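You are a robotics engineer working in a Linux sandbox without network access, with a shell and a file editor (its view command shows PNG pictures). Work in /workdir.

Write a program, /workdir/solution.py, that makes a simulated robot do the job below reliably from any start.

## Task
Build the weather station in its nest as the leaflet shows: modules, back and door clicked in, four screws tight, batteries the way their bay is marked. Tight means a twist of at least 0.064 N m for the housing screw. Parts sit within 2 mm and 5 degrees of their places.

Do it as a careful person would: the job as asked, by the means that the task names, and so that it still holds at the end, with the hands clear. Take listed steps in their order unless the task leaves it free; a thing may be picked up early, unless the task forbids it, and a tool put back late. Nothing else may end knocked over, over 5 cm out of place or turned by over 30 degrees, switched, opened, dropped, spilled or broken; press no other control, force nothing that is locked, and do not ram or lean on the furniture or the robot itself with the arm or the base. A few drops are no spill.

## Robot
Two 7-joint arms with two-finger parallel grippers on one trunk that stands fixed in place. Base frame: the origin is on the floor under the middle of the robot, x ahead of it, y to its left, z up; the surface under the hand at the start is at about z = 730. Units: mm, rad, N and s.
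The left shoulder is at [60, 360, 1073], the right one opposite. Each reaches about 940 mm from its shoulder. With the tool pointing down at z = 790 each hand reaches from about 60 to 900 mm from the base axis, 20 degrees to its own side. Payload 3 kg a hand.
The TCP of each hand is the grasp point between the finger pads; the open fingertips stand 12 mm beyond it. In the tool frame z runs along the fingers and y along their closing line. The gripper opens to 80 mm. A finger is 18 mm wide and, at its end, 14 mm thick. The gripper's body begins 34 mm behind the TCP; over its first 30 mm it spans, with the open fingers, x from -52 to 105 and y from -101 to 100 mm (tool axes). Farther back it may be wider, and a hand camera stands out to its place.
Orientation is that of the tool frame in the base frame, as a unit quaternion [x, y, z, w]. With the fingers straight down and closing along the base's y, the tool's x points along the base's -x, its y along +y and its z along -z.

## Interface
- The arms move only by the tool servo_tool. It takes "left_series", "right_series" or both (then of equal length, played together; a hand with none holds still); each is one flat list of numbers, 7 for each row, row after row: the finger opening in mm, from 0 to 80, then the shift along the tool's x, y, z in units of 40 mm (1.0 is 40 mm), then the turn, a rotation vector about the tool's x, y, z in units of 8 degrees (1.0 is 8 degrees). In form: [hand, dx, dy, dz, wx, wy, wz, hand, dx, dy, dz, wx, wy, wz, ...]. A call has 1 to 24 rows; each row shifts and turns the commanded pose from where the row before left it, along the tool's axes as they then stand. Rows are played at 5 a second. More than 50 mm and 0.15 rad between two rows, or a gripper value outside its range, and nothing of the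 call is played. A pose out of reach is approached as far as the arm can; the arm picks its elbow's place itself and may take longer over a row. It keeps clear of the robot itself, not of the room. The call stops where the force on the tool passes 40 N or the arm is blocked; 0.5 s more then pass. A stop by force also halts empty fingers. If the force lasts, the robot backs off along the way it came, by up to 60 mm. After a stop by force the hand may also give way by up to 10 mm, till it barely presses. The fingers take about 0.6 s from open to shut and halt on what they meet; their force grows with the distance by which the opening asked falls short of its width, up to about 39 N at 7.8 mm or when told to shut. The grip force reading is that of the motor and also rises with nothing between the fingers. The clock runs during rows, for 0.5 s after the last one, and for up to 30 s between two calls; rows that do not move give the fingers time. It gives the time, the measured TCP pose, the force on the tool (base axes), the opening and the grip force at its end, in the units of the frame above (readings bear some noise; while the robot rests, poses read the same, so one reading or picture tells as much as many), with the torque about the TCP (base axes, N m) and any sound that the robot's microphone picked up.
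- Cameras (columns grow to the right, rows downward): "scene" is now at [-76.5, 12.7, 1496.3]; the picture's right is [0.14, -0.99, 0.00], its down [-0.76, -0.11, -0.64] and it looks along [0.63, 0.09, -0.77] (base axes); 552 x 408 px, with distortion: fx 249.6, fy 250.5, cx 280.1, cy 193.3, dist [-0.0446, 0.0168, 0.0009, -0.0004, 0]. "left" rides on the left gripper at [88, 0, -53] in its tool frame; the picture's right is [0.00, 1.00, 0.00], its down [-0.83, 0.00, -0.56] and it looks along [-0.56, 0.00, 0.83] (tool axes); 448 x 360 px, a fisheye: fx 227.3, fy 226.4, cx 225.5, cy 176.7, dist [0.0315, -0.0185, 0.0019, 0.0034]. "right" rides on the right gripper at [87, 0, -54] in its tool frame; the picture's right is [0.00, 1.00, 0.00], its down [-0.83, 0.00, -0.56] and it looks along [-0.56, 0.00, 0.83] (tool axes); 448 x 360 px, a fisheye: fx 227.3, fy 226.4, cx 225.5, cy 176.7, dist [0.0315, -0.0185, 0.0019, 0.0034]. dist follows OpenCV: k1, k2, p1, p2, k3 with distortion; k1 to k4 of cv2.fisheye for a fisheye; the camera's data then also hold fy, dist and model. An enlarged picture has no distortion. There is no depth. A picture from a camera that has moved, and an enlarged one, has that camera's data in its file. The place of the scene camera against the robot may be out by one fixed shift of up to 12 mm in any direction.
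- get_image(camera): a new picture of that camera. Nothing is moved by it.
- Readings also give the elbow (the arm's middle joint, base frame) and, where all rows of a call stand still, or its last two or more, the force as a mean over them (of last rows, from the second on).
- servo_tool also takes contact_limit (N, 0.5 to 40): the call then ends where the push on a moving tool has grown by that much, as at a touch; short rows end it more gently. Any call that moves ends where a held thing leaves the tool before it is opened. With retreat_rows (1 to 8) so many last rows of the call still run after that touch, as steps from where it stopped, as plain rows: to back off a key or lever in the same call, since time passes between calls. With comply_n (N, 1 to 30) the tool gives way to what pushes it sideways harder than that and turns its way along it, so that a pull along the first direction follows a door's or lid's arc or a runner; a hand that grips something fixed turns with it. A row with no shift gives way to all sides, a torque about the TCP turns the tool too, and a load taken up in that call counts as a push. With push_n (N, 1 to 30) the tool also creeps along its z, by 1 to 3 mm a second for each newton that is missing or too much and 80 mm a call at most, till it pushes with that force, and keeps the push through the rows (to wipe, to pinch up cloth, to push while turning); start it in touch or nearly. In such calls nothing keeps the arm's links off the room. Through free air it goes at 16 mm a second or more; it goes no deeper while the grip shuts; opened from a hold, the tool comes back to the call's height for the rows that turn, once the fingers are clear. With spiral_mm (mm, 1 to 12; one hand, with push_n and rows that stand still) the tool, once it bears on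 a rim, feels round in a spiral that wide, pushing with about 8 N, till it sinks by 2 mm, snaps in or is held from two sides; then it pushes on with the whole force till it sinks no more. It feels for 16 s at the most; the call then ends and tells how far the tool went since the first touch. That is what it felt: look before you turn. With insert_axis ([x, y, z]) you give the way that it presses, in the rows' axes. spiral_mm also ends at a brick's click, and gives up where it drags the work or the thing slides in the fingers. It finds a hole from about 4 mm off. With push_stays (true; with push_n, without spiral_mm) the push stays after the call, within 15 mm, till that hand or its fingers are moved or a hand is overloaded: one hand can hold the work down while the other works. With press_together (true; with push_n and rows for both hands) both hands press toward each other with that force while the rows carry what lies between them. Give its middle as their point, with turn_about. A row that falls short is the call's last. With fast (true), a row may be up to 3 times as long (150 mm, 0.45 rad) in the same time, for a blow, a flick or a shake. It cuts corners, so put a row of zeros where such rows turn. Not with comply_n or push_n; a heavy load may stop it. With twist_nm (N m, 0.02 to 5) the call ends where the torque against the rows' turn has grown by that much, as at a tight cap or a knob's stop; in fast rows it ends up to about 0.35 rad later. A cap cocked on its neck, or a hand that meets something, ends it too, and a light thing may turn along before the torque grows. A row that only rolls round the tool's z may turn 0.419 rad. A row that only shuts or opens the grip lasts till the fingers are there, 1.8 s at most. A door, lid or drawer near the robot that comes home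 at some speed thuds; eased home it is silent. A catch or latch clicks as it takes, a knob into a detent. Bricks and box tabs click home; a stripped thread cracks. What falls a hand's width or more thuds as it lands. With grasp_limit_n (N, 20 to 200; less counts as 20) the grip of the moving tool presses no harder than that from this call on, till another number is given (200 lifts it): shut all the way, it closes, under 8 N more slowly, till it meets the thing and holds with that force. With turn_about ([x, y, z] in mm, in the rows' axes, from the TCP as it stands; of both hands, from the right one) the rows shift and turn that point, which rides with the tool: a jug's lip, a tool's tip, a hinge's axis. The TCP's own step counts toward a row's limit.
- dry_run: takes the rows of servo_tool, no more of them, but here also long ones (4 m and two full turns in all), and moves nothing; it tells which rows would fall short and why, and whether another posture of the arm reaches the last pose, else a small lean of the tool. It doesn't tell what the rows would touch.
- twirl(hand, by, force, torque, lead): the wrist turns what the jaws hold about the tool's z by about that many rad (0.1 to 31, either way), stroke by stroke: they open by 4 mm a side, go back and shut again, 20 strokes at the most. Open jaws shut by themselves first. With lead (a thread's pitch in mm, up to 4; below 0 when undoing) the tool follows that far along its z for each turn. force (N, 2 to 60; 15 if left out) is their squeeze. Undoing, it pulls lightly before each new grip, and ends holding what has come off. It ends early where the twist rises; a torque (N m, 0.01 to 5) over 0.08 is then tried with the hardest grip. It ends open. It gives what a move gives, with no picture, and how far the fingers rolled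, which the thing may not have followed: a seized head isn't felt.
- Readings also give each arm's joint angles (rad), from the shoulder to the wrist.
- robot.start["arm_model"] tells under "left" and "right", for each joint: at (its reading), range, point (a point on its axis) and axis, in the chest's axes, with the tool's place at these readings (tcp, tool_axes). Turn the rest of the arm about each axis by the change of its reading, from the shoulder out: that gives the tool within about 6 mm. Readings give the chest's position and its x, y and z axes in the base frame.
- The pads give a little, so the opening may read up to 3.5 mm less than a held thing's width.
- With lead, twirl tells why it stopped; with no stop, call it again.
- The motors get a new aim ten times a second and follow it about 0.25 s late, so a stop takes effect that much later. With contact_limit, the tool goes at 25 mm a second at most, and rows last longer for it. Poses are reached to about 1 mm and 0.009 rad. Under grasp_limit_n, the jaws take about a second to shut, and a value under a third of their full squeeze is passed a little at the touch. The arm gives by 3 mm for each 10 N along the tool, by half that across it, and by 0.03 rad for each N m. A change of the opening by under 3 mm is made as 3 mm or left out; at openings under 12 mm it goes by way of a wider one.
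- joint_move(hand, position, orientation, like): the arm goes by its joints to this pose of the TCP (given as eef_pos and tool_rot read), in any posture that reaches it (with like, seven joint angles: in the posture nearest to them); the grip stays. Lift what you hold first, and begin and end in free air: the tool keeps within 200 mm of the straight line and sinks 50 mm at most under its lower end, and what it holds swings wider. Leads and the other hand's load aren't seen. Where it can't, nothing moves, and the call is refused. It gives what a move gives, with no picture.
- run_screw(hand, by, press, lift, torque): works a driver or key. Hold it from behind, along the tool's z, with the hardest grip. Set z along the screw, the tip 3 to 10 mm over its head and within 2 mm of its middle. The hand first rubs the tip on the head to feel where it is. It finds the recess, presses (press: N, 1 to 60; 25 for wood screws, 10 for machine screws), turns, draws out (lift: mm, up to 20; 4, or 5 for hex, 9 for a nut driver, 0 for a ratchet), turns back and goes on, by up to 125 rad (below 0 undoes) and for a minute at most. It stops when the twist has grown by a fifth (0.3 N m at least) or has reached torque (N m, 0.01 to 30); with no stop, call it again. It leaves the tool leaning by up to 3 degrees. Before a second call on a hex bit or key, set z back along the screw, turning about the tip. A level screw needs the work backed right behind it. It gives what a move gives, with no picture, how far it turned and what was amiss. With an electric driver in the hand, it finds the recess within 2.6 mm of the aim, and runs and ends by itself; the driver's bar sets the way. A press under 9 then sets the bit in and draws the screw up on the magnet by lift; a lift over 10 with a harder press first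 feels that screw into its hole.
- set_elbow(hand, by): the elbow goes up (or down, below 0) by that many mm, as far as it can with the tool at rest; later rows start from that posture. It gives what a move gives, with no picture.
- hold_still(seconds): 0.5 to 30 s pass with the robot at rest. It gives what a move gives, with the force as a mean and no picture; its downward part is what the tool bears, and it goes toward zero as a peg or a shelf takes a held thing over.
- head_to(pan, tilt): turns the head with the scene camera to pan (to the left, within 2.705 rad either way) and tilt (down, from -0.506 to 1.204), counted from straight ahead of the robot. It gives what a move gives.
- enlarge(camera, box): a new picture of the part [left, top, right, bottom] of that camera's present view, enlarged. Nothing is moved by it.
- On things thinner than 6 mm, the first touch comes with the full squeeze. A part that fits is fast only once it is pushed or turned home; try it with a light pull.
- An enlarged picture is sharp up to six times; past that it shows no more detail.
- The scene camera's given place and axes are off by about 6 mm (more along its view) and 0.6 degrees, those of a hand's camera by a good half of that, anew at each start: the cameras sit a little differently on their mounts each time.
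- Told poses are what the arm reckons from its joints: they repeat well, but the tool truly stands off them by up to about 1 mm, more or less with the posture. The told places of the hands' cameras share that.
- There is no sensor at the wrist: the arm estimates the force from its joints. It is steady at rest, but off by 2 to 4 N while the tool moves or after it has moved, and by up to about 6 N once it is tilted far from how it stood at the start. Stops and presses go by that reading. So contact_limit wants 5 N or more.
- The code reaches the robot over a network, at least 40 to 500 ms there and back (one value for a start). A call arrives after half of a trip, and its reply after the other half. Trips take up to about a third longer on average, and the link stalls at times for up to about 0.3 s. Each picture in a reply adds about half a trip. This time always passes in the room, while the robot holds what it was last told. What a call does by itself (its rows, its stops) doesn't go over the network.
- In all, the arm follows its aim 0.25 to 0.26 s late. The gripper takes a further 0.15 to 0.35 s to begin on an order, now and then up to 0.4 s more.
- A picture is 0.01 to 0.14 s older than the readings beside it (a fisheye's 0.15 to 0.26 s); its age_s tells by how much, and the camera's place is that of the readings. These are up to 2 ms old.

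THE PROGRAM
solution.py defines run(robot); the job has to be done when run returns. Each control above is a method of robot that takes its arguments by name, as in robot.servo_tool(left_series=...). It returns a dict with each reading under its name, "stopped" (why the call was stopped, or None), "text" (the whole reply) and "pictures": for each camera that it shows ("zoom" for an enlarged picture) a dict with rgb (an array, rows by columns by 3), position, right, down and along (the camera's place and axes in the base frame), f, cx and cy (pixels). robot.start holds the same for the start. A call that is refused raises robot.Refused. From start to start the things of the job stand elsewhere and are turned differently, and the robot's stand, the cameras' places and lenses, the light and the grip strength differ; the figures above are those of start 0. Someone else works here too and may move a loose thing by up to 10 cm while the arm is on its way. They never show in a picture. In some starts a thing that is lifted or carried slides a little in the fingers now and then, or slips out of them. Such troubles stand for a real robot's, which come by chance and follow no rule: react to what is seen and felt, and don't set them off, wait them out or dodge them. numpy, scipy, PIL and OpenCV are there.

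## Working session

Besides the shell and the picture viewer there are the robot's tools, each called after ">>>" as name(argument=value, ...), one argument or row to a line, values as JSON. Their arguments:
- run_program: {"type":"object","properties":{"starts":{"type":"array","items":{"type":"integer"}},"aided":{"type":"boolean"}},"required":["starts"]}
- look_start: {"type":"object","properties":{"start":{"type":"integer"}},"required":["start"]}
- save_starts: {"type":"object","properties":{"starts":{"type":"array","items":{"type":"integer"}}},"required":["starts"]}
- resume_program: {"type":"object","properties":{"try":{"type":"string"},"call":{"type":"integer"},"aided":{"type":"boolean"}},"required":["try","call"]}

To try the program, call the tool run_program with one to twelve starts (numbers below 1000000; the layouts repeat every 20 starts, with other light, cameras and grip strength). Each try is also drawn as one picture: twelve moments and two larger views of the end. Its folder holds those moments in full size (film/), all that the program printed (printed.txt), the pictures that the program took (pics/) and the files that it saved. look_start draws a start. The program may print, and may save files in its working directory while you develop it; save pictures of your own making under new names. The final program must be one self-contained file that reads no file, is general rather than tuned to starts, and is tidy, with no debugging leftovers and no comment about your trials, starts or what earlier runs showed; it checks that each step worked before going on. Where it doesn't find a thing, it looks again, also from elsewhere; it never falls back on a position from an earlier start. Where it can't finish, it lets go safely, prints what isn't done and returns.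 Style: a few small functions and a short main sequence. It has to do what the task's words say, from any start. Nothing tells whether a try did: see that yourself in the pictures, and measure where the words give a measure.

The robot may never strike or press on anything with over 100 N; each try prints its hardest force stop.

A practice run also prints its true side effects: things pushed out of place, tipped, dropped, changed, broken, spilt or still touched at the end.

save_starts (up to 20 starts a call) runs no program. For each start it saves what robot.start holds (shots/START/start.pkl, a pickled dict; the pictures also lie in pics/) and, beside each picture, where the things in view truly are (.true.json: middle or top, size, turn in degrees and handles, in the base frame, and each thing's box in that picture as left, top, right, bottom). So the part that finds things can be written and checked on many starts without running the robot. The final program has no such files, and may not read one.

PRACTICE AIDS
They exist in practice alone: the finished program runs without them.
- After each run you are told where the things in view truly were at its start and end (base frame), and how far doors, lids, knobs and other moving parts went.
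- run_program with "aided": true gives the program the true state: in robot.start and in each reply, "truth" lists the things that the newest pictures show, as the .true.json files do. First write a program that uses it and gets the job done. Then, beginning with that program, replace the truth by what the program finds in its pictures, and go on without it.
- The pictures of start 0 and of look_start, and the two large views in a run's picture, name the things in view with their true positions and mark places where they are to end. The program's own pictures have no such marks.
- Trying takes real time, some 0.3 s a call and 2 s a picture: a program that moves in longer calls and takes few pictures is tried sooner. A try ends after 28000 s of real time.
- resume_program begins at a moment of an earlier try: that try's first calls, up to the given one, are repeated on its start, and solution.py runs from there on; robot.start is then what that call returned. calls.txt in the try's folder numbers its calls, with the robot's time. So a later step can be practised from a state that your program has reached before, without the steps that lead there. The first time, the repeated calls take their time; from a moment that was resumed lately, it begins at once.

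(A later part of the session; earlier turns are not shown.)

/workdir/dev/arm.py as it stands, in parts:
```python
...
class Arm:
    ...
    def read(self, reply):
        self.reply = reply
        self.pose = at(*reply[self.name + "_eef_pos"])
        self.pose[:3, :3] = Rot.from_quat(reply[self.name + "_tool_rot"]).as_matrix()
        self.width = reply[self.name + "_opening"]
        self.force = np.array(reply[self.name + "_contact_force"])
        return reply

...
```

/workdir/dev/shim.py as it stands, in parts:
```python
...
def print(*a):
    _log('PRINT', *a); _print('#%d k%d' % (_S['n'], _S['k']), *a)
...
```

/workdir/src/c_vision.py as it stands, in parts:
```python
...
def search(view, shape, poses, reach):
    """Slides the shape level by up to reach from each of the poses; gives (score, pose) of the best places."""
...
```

View /workdir/dev/m.png

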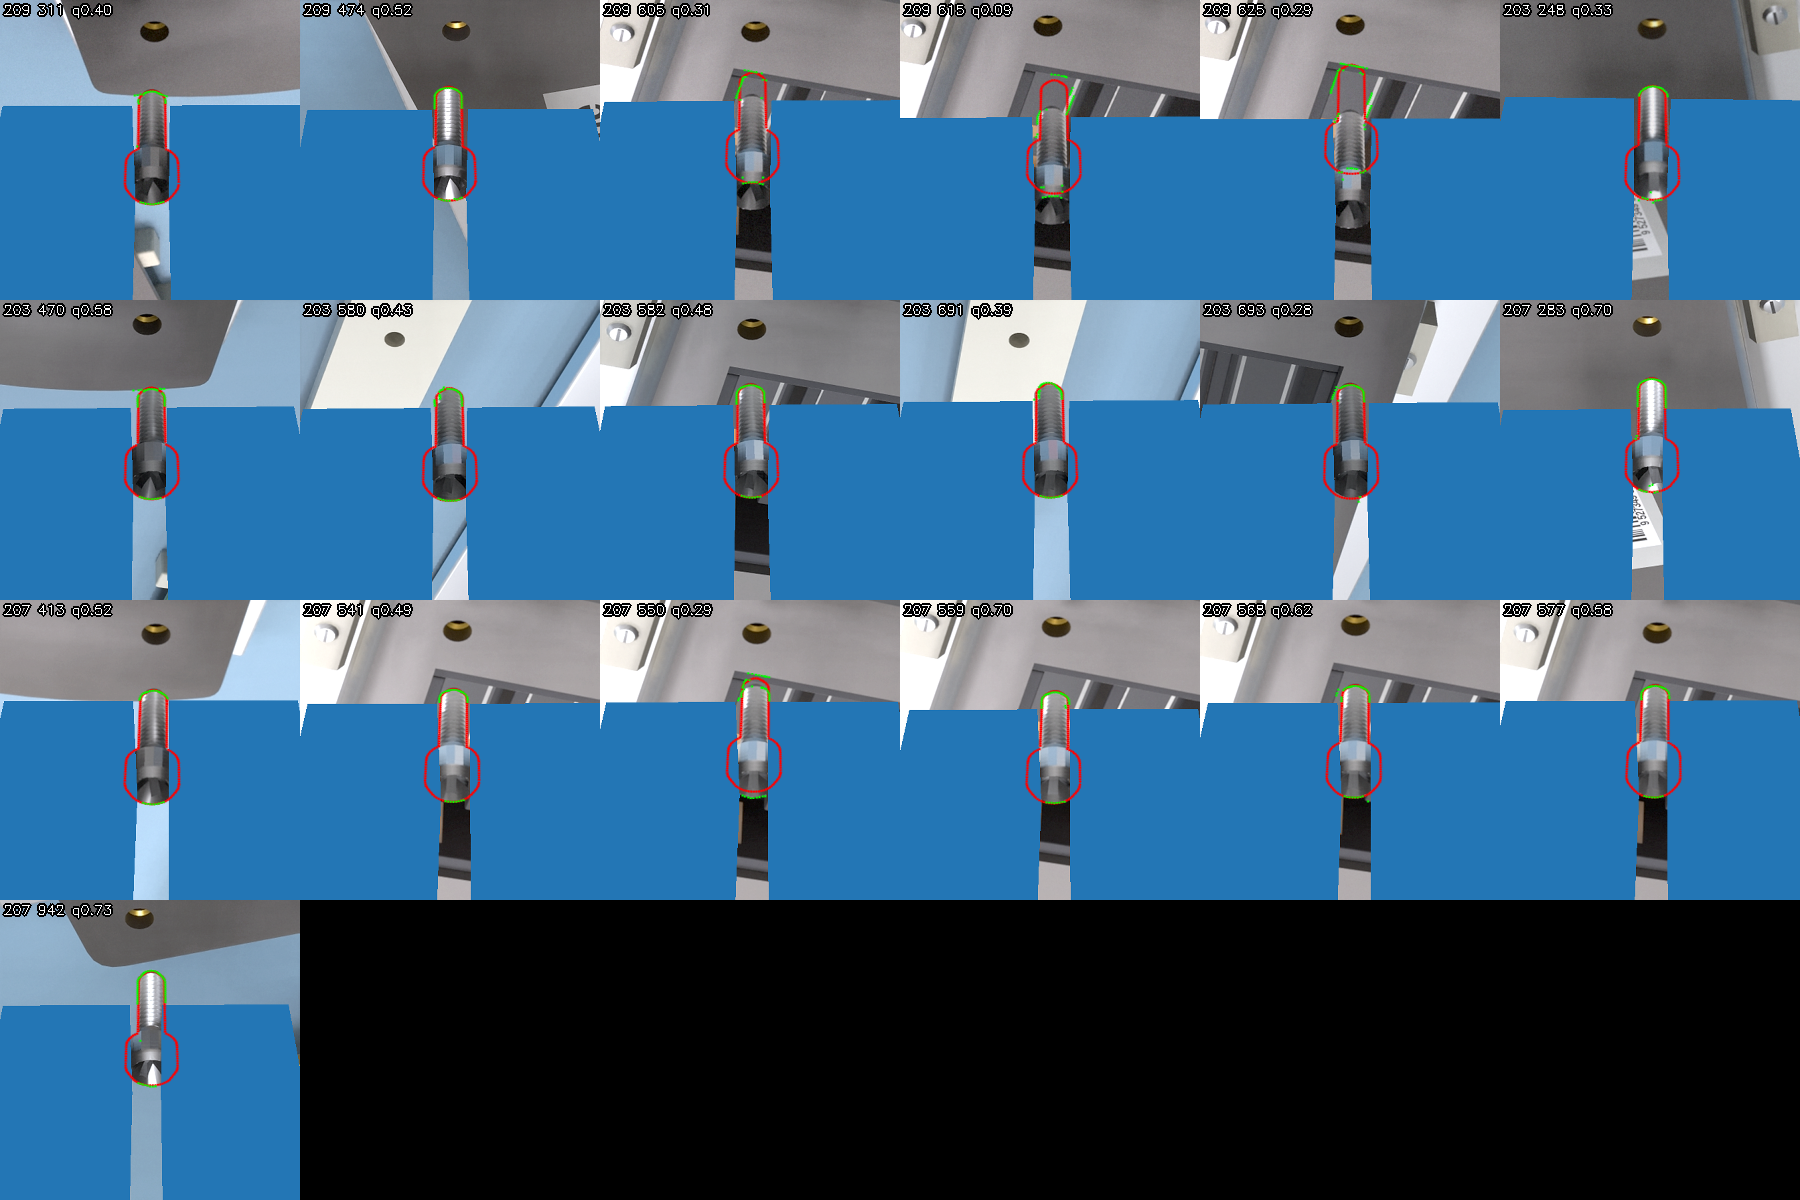

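```bash
cd /workdir && python3 - <<'EOF'
import re,glob
for f in sorted(glob.glob('/workdir/runs/05[23]_*/log.txt')):
    L=open(f).read().split('\n'); out=[]; on=False
    for i,l in enumerate(L):
        if 'gripped' in l:
            on='screw fit' in l
            if on: out.append('\n   '+l.split()[0]+' '+l.split()[3]+(' H ' if 'lower' in L[i-1] and float(re.search(r'([\d.]+) *\] lean',L[i-1])[1])>900 else ' R '))
        if 'MOUNT' in l or 'PRINT' in l or 'roll' in l or 'twirl' in l: on=False
        if on and '  slip' in l and 'gripped' not in l:
            m=re.search(r'slip \[(.*?)\] \[(.*?)\].*d=\[(.*?)\]',l)
            if m: s=m[1].split(); out.append('x%s z%s r%s d(%s)'%(s[0],s[2],m[2].split()[1],','.join(m[3].split())))
        if on and 'lower' in l: out.append('=> %s |'%re.search(r'left ([-\d.]+) err',l)[1])
    print(f[-20:-8],' '.join(out))
EOF
```

```text
052_start203 
   #680 left H  x0. z-0.4 r-0.6 d(0.5,0.1,0.5) => 2.2 | => 0.2 | 
   #762 right H  x-0.4 z-2. r1.1 d(0.6,0.4,1.4) => 3.1 | => 0.6 | 
   #838 right R  x0.6 z-0.9 r1.9 d(1.,0.7,1.8) x0.6 z-1. r1.5 d(1.3,0.6,1.5) => 15.9 | x0.6 z-1. r1.5 d(0.5,0.9,1.8) => 15.9 | x0.6 z-1. r1.5 d(0.4,0.8,1.5) => 16.1 | x0.7 z-1. r1.4 d(0.7,0.4,1.5) => 16.0 | x0.7 z-1.1 r1.5 d(1.4,0.5,1.5) => 16.1 | x0.7 z-1. r2.5 d(0.4,0.5,1.6) => 16.0 | x0.7 z-1.1 r1.8 d(1.,0.4,1.6) => 16.1 | 
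   #922 right R  x0.7 z1.7 r0.9 d(-0.2,-0.,2.9) x0.8 z1.7 r0.8 d(0.2,-0.8,2.1) => 16.6 | x0.9 z1.7 r2.4 d(0.7,-0.1,2.2) => 16.6 | x1. z1.6 r3.1 d(1.2,-0.6,2.2) => 16.8 | x1.1 z1.5 r3.4 d(1.1,-0.6,2.4) => 16.5 | x1.2 z1.7 r5.8 d(1.2,-0.4,1.8) => 16.2 | x1.3 z2. r8.3 d(0.5,0.8,1.3)
052_start205 
052_start207 
   #877 left H  x-0.1 z-2.2 r-1.6 d(-1.,-0.3,1.) => 2.4 | => -0.2 | 
   #951 left H  x0.5 z-0.8 r-0.8 d(-0.9,-0.3,1.5) => 2.4 | => -0.4 |
052_start209 
   #698 left H  x-0.1 z-2.1 r-1.6 d(0.7,1.,0.7) => 2.6 | => -0.4 | 
   #812 right R  x-0.2 z1.1 r2.9 d(-0.3,0.2,0.8) x-0.1 z1.4 r0.6 d(-0.3,-0.4,0.8) => 2.1 | => 0.1 | 
   #908 right H  x0.3 z-0.3 r0.2 d(0.1,0.5,-0.) => 2.3 | => 0.2 |
052_start210 
   #751 left H  x-0. z0.5 r1. d(0.1,0.7,0.7) => 1.9 | => 0.0 | 
   #838 left H  x-0.3 z-0.4 r-3.1 d(-0.,-1.6,-0.7) => 4.8 | => -0.2 | 
   #902 right R  x0.2 z-0. r10.8 d(0.3,-1.,0.4) => 2.4 | => 2.0 | 
   #956 right H  x0.4 z0.7 r-1.9 d(-0.5,-1.5,-0.6) => 8.8 | x0.4 z0.7 r-2.3 d(-0.6,-1.7,-0.3) => 8.7 | x0.5 z0.7 r-2.5 d(-0.1,-1.8,0.3) => 8.8 | x0.5 z0.7 r-2.6 d(-0.8,-1.2,-0.4) => 8.7 | x0.5 z0.6 r-2.1 d(-0.9,-2.5,0.2) => 8.5 | x0.6 z0.6 r-1.9 d(-0.5,-1.8,-0.) => 8.8 | x0.6 z0.6 r-1.9 d(-1.1,-2.4,0.1) => 8.8 | 
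   #1077 left H  x0.4 z-0.1 r-0.3 d(-0.6,0.4,0.4) => 2.7 | => 0.2 | 
   #1153 left R  x-0.1 z-0.4 r-0.2 d(0.,0.2,0.) x-0.1 z-0.4 r-0.4 d(0.7,0.5,0.5) => 2.1 | => -0.3 |
052_start211 
052_start217 
052_start219 
   #771 right H  x0.1 z-0.6 r-1.7 d(0.5,0.4,-1.) => 1.7 | => 0.1 | 
   #867 right H  x-0.2 z-0.2 r-0.2 d(0.5,-0.8,0.6) => 6.3 | x-0.2 z-0.2 r0. d(0.4,-0.8,0.8) => 2.0 | => -0.2 | 
   #966 left R  x0.2 z-0.7 r-0.5 d(-0.2,-1.1,0.5) x0.2 z-0.6 r-0.7 d(-0.9,-0.5,0.9) => 2.8 | => 0.4 | 
   #1190 left H  x0.5 z0.2 r0.2 d(0.3,-0.2,0.4) => 2.5 | => 0.0 |
053_start203 
   #241 right H  x-0.4 z-0.7 r0.6 d(0.5,-0.1,0.1) => 1.1 | 
   #463 left H  x-0.1 z-0.6 r-1.2 d(0.2,0.1,0.6) => 2.3 | 
   #578 left R  x0.4 z-0.6 r-0.3 d(0.5,0.5,0.8) x0.4 z-0.7 r0.1 d(-0.5,0.2,1.1) => 2.5 | 
   #689 left R  x-0.1 z-0.4 r0.5 d(0.2,0.,-0.2) x-0.1 z-0.6 r0.4 d(-0.1,0.,0.7) => 2.5 |
053_start207 
   #276 right H  x0.2 z1.3 r0.6 d(0.1,-0.5,-0.4) => 1.8 | 
   #406 left H  x-0.6 z-1.3 r0.2 d(-0.9,-0.4,0.9) => 1.9 | 
   #534 left H  x-0.5 z-0.5 r-0.1 d(-0.9,1.3,1.) => 10.9 | x-0.4 z0.4 r2.4 d(-1.,1.1,0.5) => 10.2 | x-0.5 z-0.5 r0.6 d(-0.2,0.4,1.8) => 11.1 | x-0.4 z-0.5 r-0.1 d(-0.3,0.6,1.7) => 11.2 | x-0.4 z-0.5 r-0.4 d(-1.,1.1,1.8) => 3.6 | 
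   #936 right H  x0.1 z1.8 r2.6 d(-0.1,0.3,-0.8) => 1.8 |
053_start209 
   #304 left H  x-0.5 z-0.8 r-1.4 d(0.1,0.6,1.3) => 2.1 | 
   #468 right H  x-0.2 z-0.4 r-1. d(-0.4,-0.1,0.9) => 2.3 | 
   #599 left H  x-0.4 z2.3 r0.3 d(0.2,1.4,-3.) => 6.6 | x-0.3 z2.8 r1.3 d(-0.3,0.9,-3.5) => 5.9 | x0. z6.2 r1.9 d(-0.,1.5,-7.1) 
   #829 left H  x0.5 z-0.8 r-0.5 d(-0.6,0.9,1.6) => 3.0 | 
   #942 left R  x-0.9 z0.5 r-0.3 d(-0.2,-0.3,-0.) x-0.9 z0.5 r-0.3 d(0.3,-0.5,0.6) => 1.8 |
053_start210 
   #246 left H  x-0.1 z1. r0.5 d(-0.2,-0.4,0.1) => 2.3 | 
   #404 right H  x0. z-0.3 r-0.4 d(0.5,-0.9,-0.2) => 1.6 | 
   #521 left R  x0.7 z-0.1 r4.7 d(0.4,-0.5,1.3) x0.8 z0.5 r1.9 d(-0.,-0.2,0.2) => 10.2 | x0.8 z0.3 r0.9 d(-0.1,-0.3,0.6) => 2.7 | 
   #814 left R  x0.3 z-0.1 r1.4 d(-0.4,0.1,1.1) x0.3 z-0.2 r0.6 d(-0.3,0.1,0.6) => 2.3 |
053_start211 
   #242 right H  x0.7 z1.2 r2. d(0.1,-0.1,-0.7) => 1.2 | 
   #435 left H  x0.4 z-0.3 r-2. d(-0.6,0.5,0.8) => 2.1 | 
   #564 left H  x-0.3 z-0.9 r-0.6 d(-0.3,0.6,0.9) => 3.2 | 
   #678 left R  x-0.6 z-0.3 r-0.2 d(-0.7,-0.1,0.2) x-0.6 z-0.5 r-0.4 d(-0.3,-0.2,1.2) => 2.4 |
053_start219 
   #240 right H  x-0.1 z-0.5 r0.5 d(0.2,0.2,-0.4) => 1.4 | 
   #371 right H  x-0.4 z0.1 r-1.4 d(0.3,-1.1,-0.) => 1.7 | 
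   #503 left H  x-0. z-0.8 r0.4 d(-0.1,-0.8,1.1) => 2.7 | 
   #618 left R  x0.1 z0.5 r2.2 d(0.1,-0.7,1.) x0.2 z0.1 r2.8 d(-0.1,0.,1.) => 10.1 | x0.2 z0. r3.1 d(0.3,-0.3,1.6) => 2.7 |
```

```bash
cd /workdir && for r in 207 203 219; do echo == $r; grep -h "run_screw\|DRIVER q\|  slip .* w 3[0-9]\|PRINT" runs/053_start$r/log.txt | awk '/DRIVER/{q=$6} /slip/{s=$0; sub(/.*slip /,"",s); sub(/ w .*TRUE/,"",s); sub(/yaw.*/,"",s)} /run_screw/{t=$0; sub(/.*\] /,"",t); print $1,$2,q,s,substr(t,1,70)} /PRINT/&&q{print substr($0,1,150)}'; done
```

```text
== 207
#1077 1952s q0.66 [-0.8 -0.  -0.6] [0.  0.4 0. ] d=[-2.4  2.6  0.8]  turned: 0.0 | stopped: the bit has found no recess
#1088 2021s q0.72 [-1.5 -0.1 -0.1] [0.1 1.1 0. ] d=[-1.6  2.2  0. ]  turned: 14.975
#1099 2062s q0.76 [-1.5 -0.2  3.9] [-0.1  1.5 -0. ] d=[-1.9  2.1  0.9]  turned: 4.416 | stopped: the twist has grown
#1110 2121s q0.71 [-1.5 -0.2  4. ] [-0.1  1.7 -0.1] d=[-1.8  2.3 -0. ]  turned: 0.0 | stopped: the bit has found no recess
#1111 2121s PRINT =missing) @ self.pose)
#1111 2121s PRINT real 1787 s, cpu 99 s, sim 2121 s
== 203
#801 1166s PRINT Trying again: the right hand was stopped: stopped in row 4 (right hand): the held thing left the tool; the commanded pose is now the 
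#866 1322s q0.61 [ 1.7 -0.1  0.1] [-0.2 -1.7  0.1] d=[-0.5  3.8  0.9]  stops so far: 1, the hardest at 40 N | turned: 14.731
#877 1376s q0.59 [ 1.1 -0.   0.6] [ 0.  -1.1  0.2] d=[-0.9  3.6  1.2]  stops so far: 1, the hardest at 40 N | turned: 10.21 | stopped: the tw
#888 1446s q0.60 [ 1.1 -0.1  0.7] [-0.  -1.   0.2] d=[-0.3  3.4  0.5]  stops so far: 1, the hardest at 40 N | turned: 11.502
#898 1508s q0.57 [ 0.8 -0.   1.1] [ 0.2 -0.2  0.2] d=[-0.9  2.6 -0.2]  stops so far: 1, the hardest at 40 N | turned: 11.153
#909 1537s q0.56 [ 0.8 -0.1  1.2] [0.2 0.5 0.2] d=[-0.6  2.4  0.5]  stops so far: 1, the hardest at 40 N | turned: 1.414 | stopped: the tw
#921 1606s q0.57 [ 1.1 -0.1  1.1] [0.5 0.5 0.2] d=[-1.2  2.6  0.7]  stops so far: 1, the hardest at 40 N | turned: 10.926
#932 1654s q0.52 [0.6 0.  1.7] [0.9 1.8 0.2] d=[-1.1  1.8 -0. ]  stops so far: 1, the hardest at 40 N | turned: 0.0 | stopped: the bit 
#943 1704s q0.58 [ 1.5 -0.3  5.6] [0.1 1.4 0.3] d=[-2.2  3.   0.8]  stops so far: 1, the hardest at 40 N | turned: 9.687 | stopped: the tw
#954 1782s q0.61 [ 1.8 -0.2  9.1] [-0.4  1.2  0.3] d=[-2.2  3.2  1. ]  stops so far: 1, the hardest at 40 N | turned: 14.975
#965 1838s q0.57 [ 1.5 -0.1  9.7] [-0.6  1.8  0.3] d=[-1.3  2.   0.8]  stops so far: 1, the hardest at 40 N | turned: 6.388 | stopped: the tw
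#984 1872s PRINT Trying again: the right hand was stopped: stopped in row 14 (right hand): the held thing left the tool; the commanded pose is now the
#995 1889s PRINT Traceback (most recent call last):
#995 1889s PRINT real 1832 s, cpu 99 s, sim 1889 s
== 219
#741 1080s PRINT Trying again: the right hand was stopped: stopped in row 5 (right hand): the held thing left the tool; the commanded pose is now the 
#806 1240s q0.66 [ 0.3 -0.1 -0.7] [-0.2 -0.7 -0.1] d=[-2.   2.8  1.7]  turned: 14.975
#817 1281s q0.68 [-0.4 -0.1  0. ] [-0.5  0.4 -0.2] d=[-1.5  1.6  0.3]  turned: 5.812 | stopped: the twist has grown
#828 1359s q0.64 [-0.3  0.  -0. ] [-0.4  0.5 -0.3] d=[-1.9  2.3  1.3]  turned: 6.842
#839 1424s q0.55 [-0.4  0.   2.5] [-0.3  1.  -0.4] d=[-1.1  1.8  0.3]  turned: 14.975
#850 1461s q0.61 [-0.4  0.   2.5] [-0.3  1.2 -0.4] d=[-1.7  2.3  0.1]  turned: 4.503 | stopped: the twist has grown
#861 1534s q0.62 [-0.3  0.   2.5] [-0.1  1.3 -0.4] d=[-1.6  1.6  0.1]  turned: 14.975
#872 1602s q0.61 [-0.2 -0.   2.5] [-0.1  1.5 -0.4] d=[-2.3  1.3  1.1]  turned: 6.685
#883 1651s q0.58 [-0.  -0.   4.2] [-0.1  1.5 -0.4] d=[-1.8  2.4  0.6]  turned: 1.658 | stopped: the twist has grown
#894 1724s q0.65 [0.4 0.  8.8] [-0.1  1.2 -0.4] d=[-2.2  1.9  1.4]  turned: 8.43
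#905 1787s q0.59 [0.1 0.  9.2] [-0.1  1.8 -0.4] d=[-1.6  1.7  1.2]  turned: 10.856
#916 1865s q0.54 [0.2 0.  9.3] [-0.   2.2 -0.4] d=[-2.6  1.7  1. ]  turned: 7.208 | stopped: the bit has found no recess
#927 1893s q0.17 [-0.5 -0.9 12.9] [-1.2  3.7 -0.2] d=[-3.1 -2.3  0.1]  turned: 0.087 | stopped: the bit has slid off the head
#931 1899s PRINT Trying again: the screwdriver has slid in the fingers.
#1020 2051s q0.64 [ 0.5 -0.  -0.6] [ 0.1 -1.1  0. ] d=[-2.1  2.7  1.5]  turned: 0.0 | stopped: the twist has grown
#1050 2102s PRINT ges[0][1](cell)
#1050 2102s PRINT real 2078 s, cpu 83 s, sim 2102 s
```

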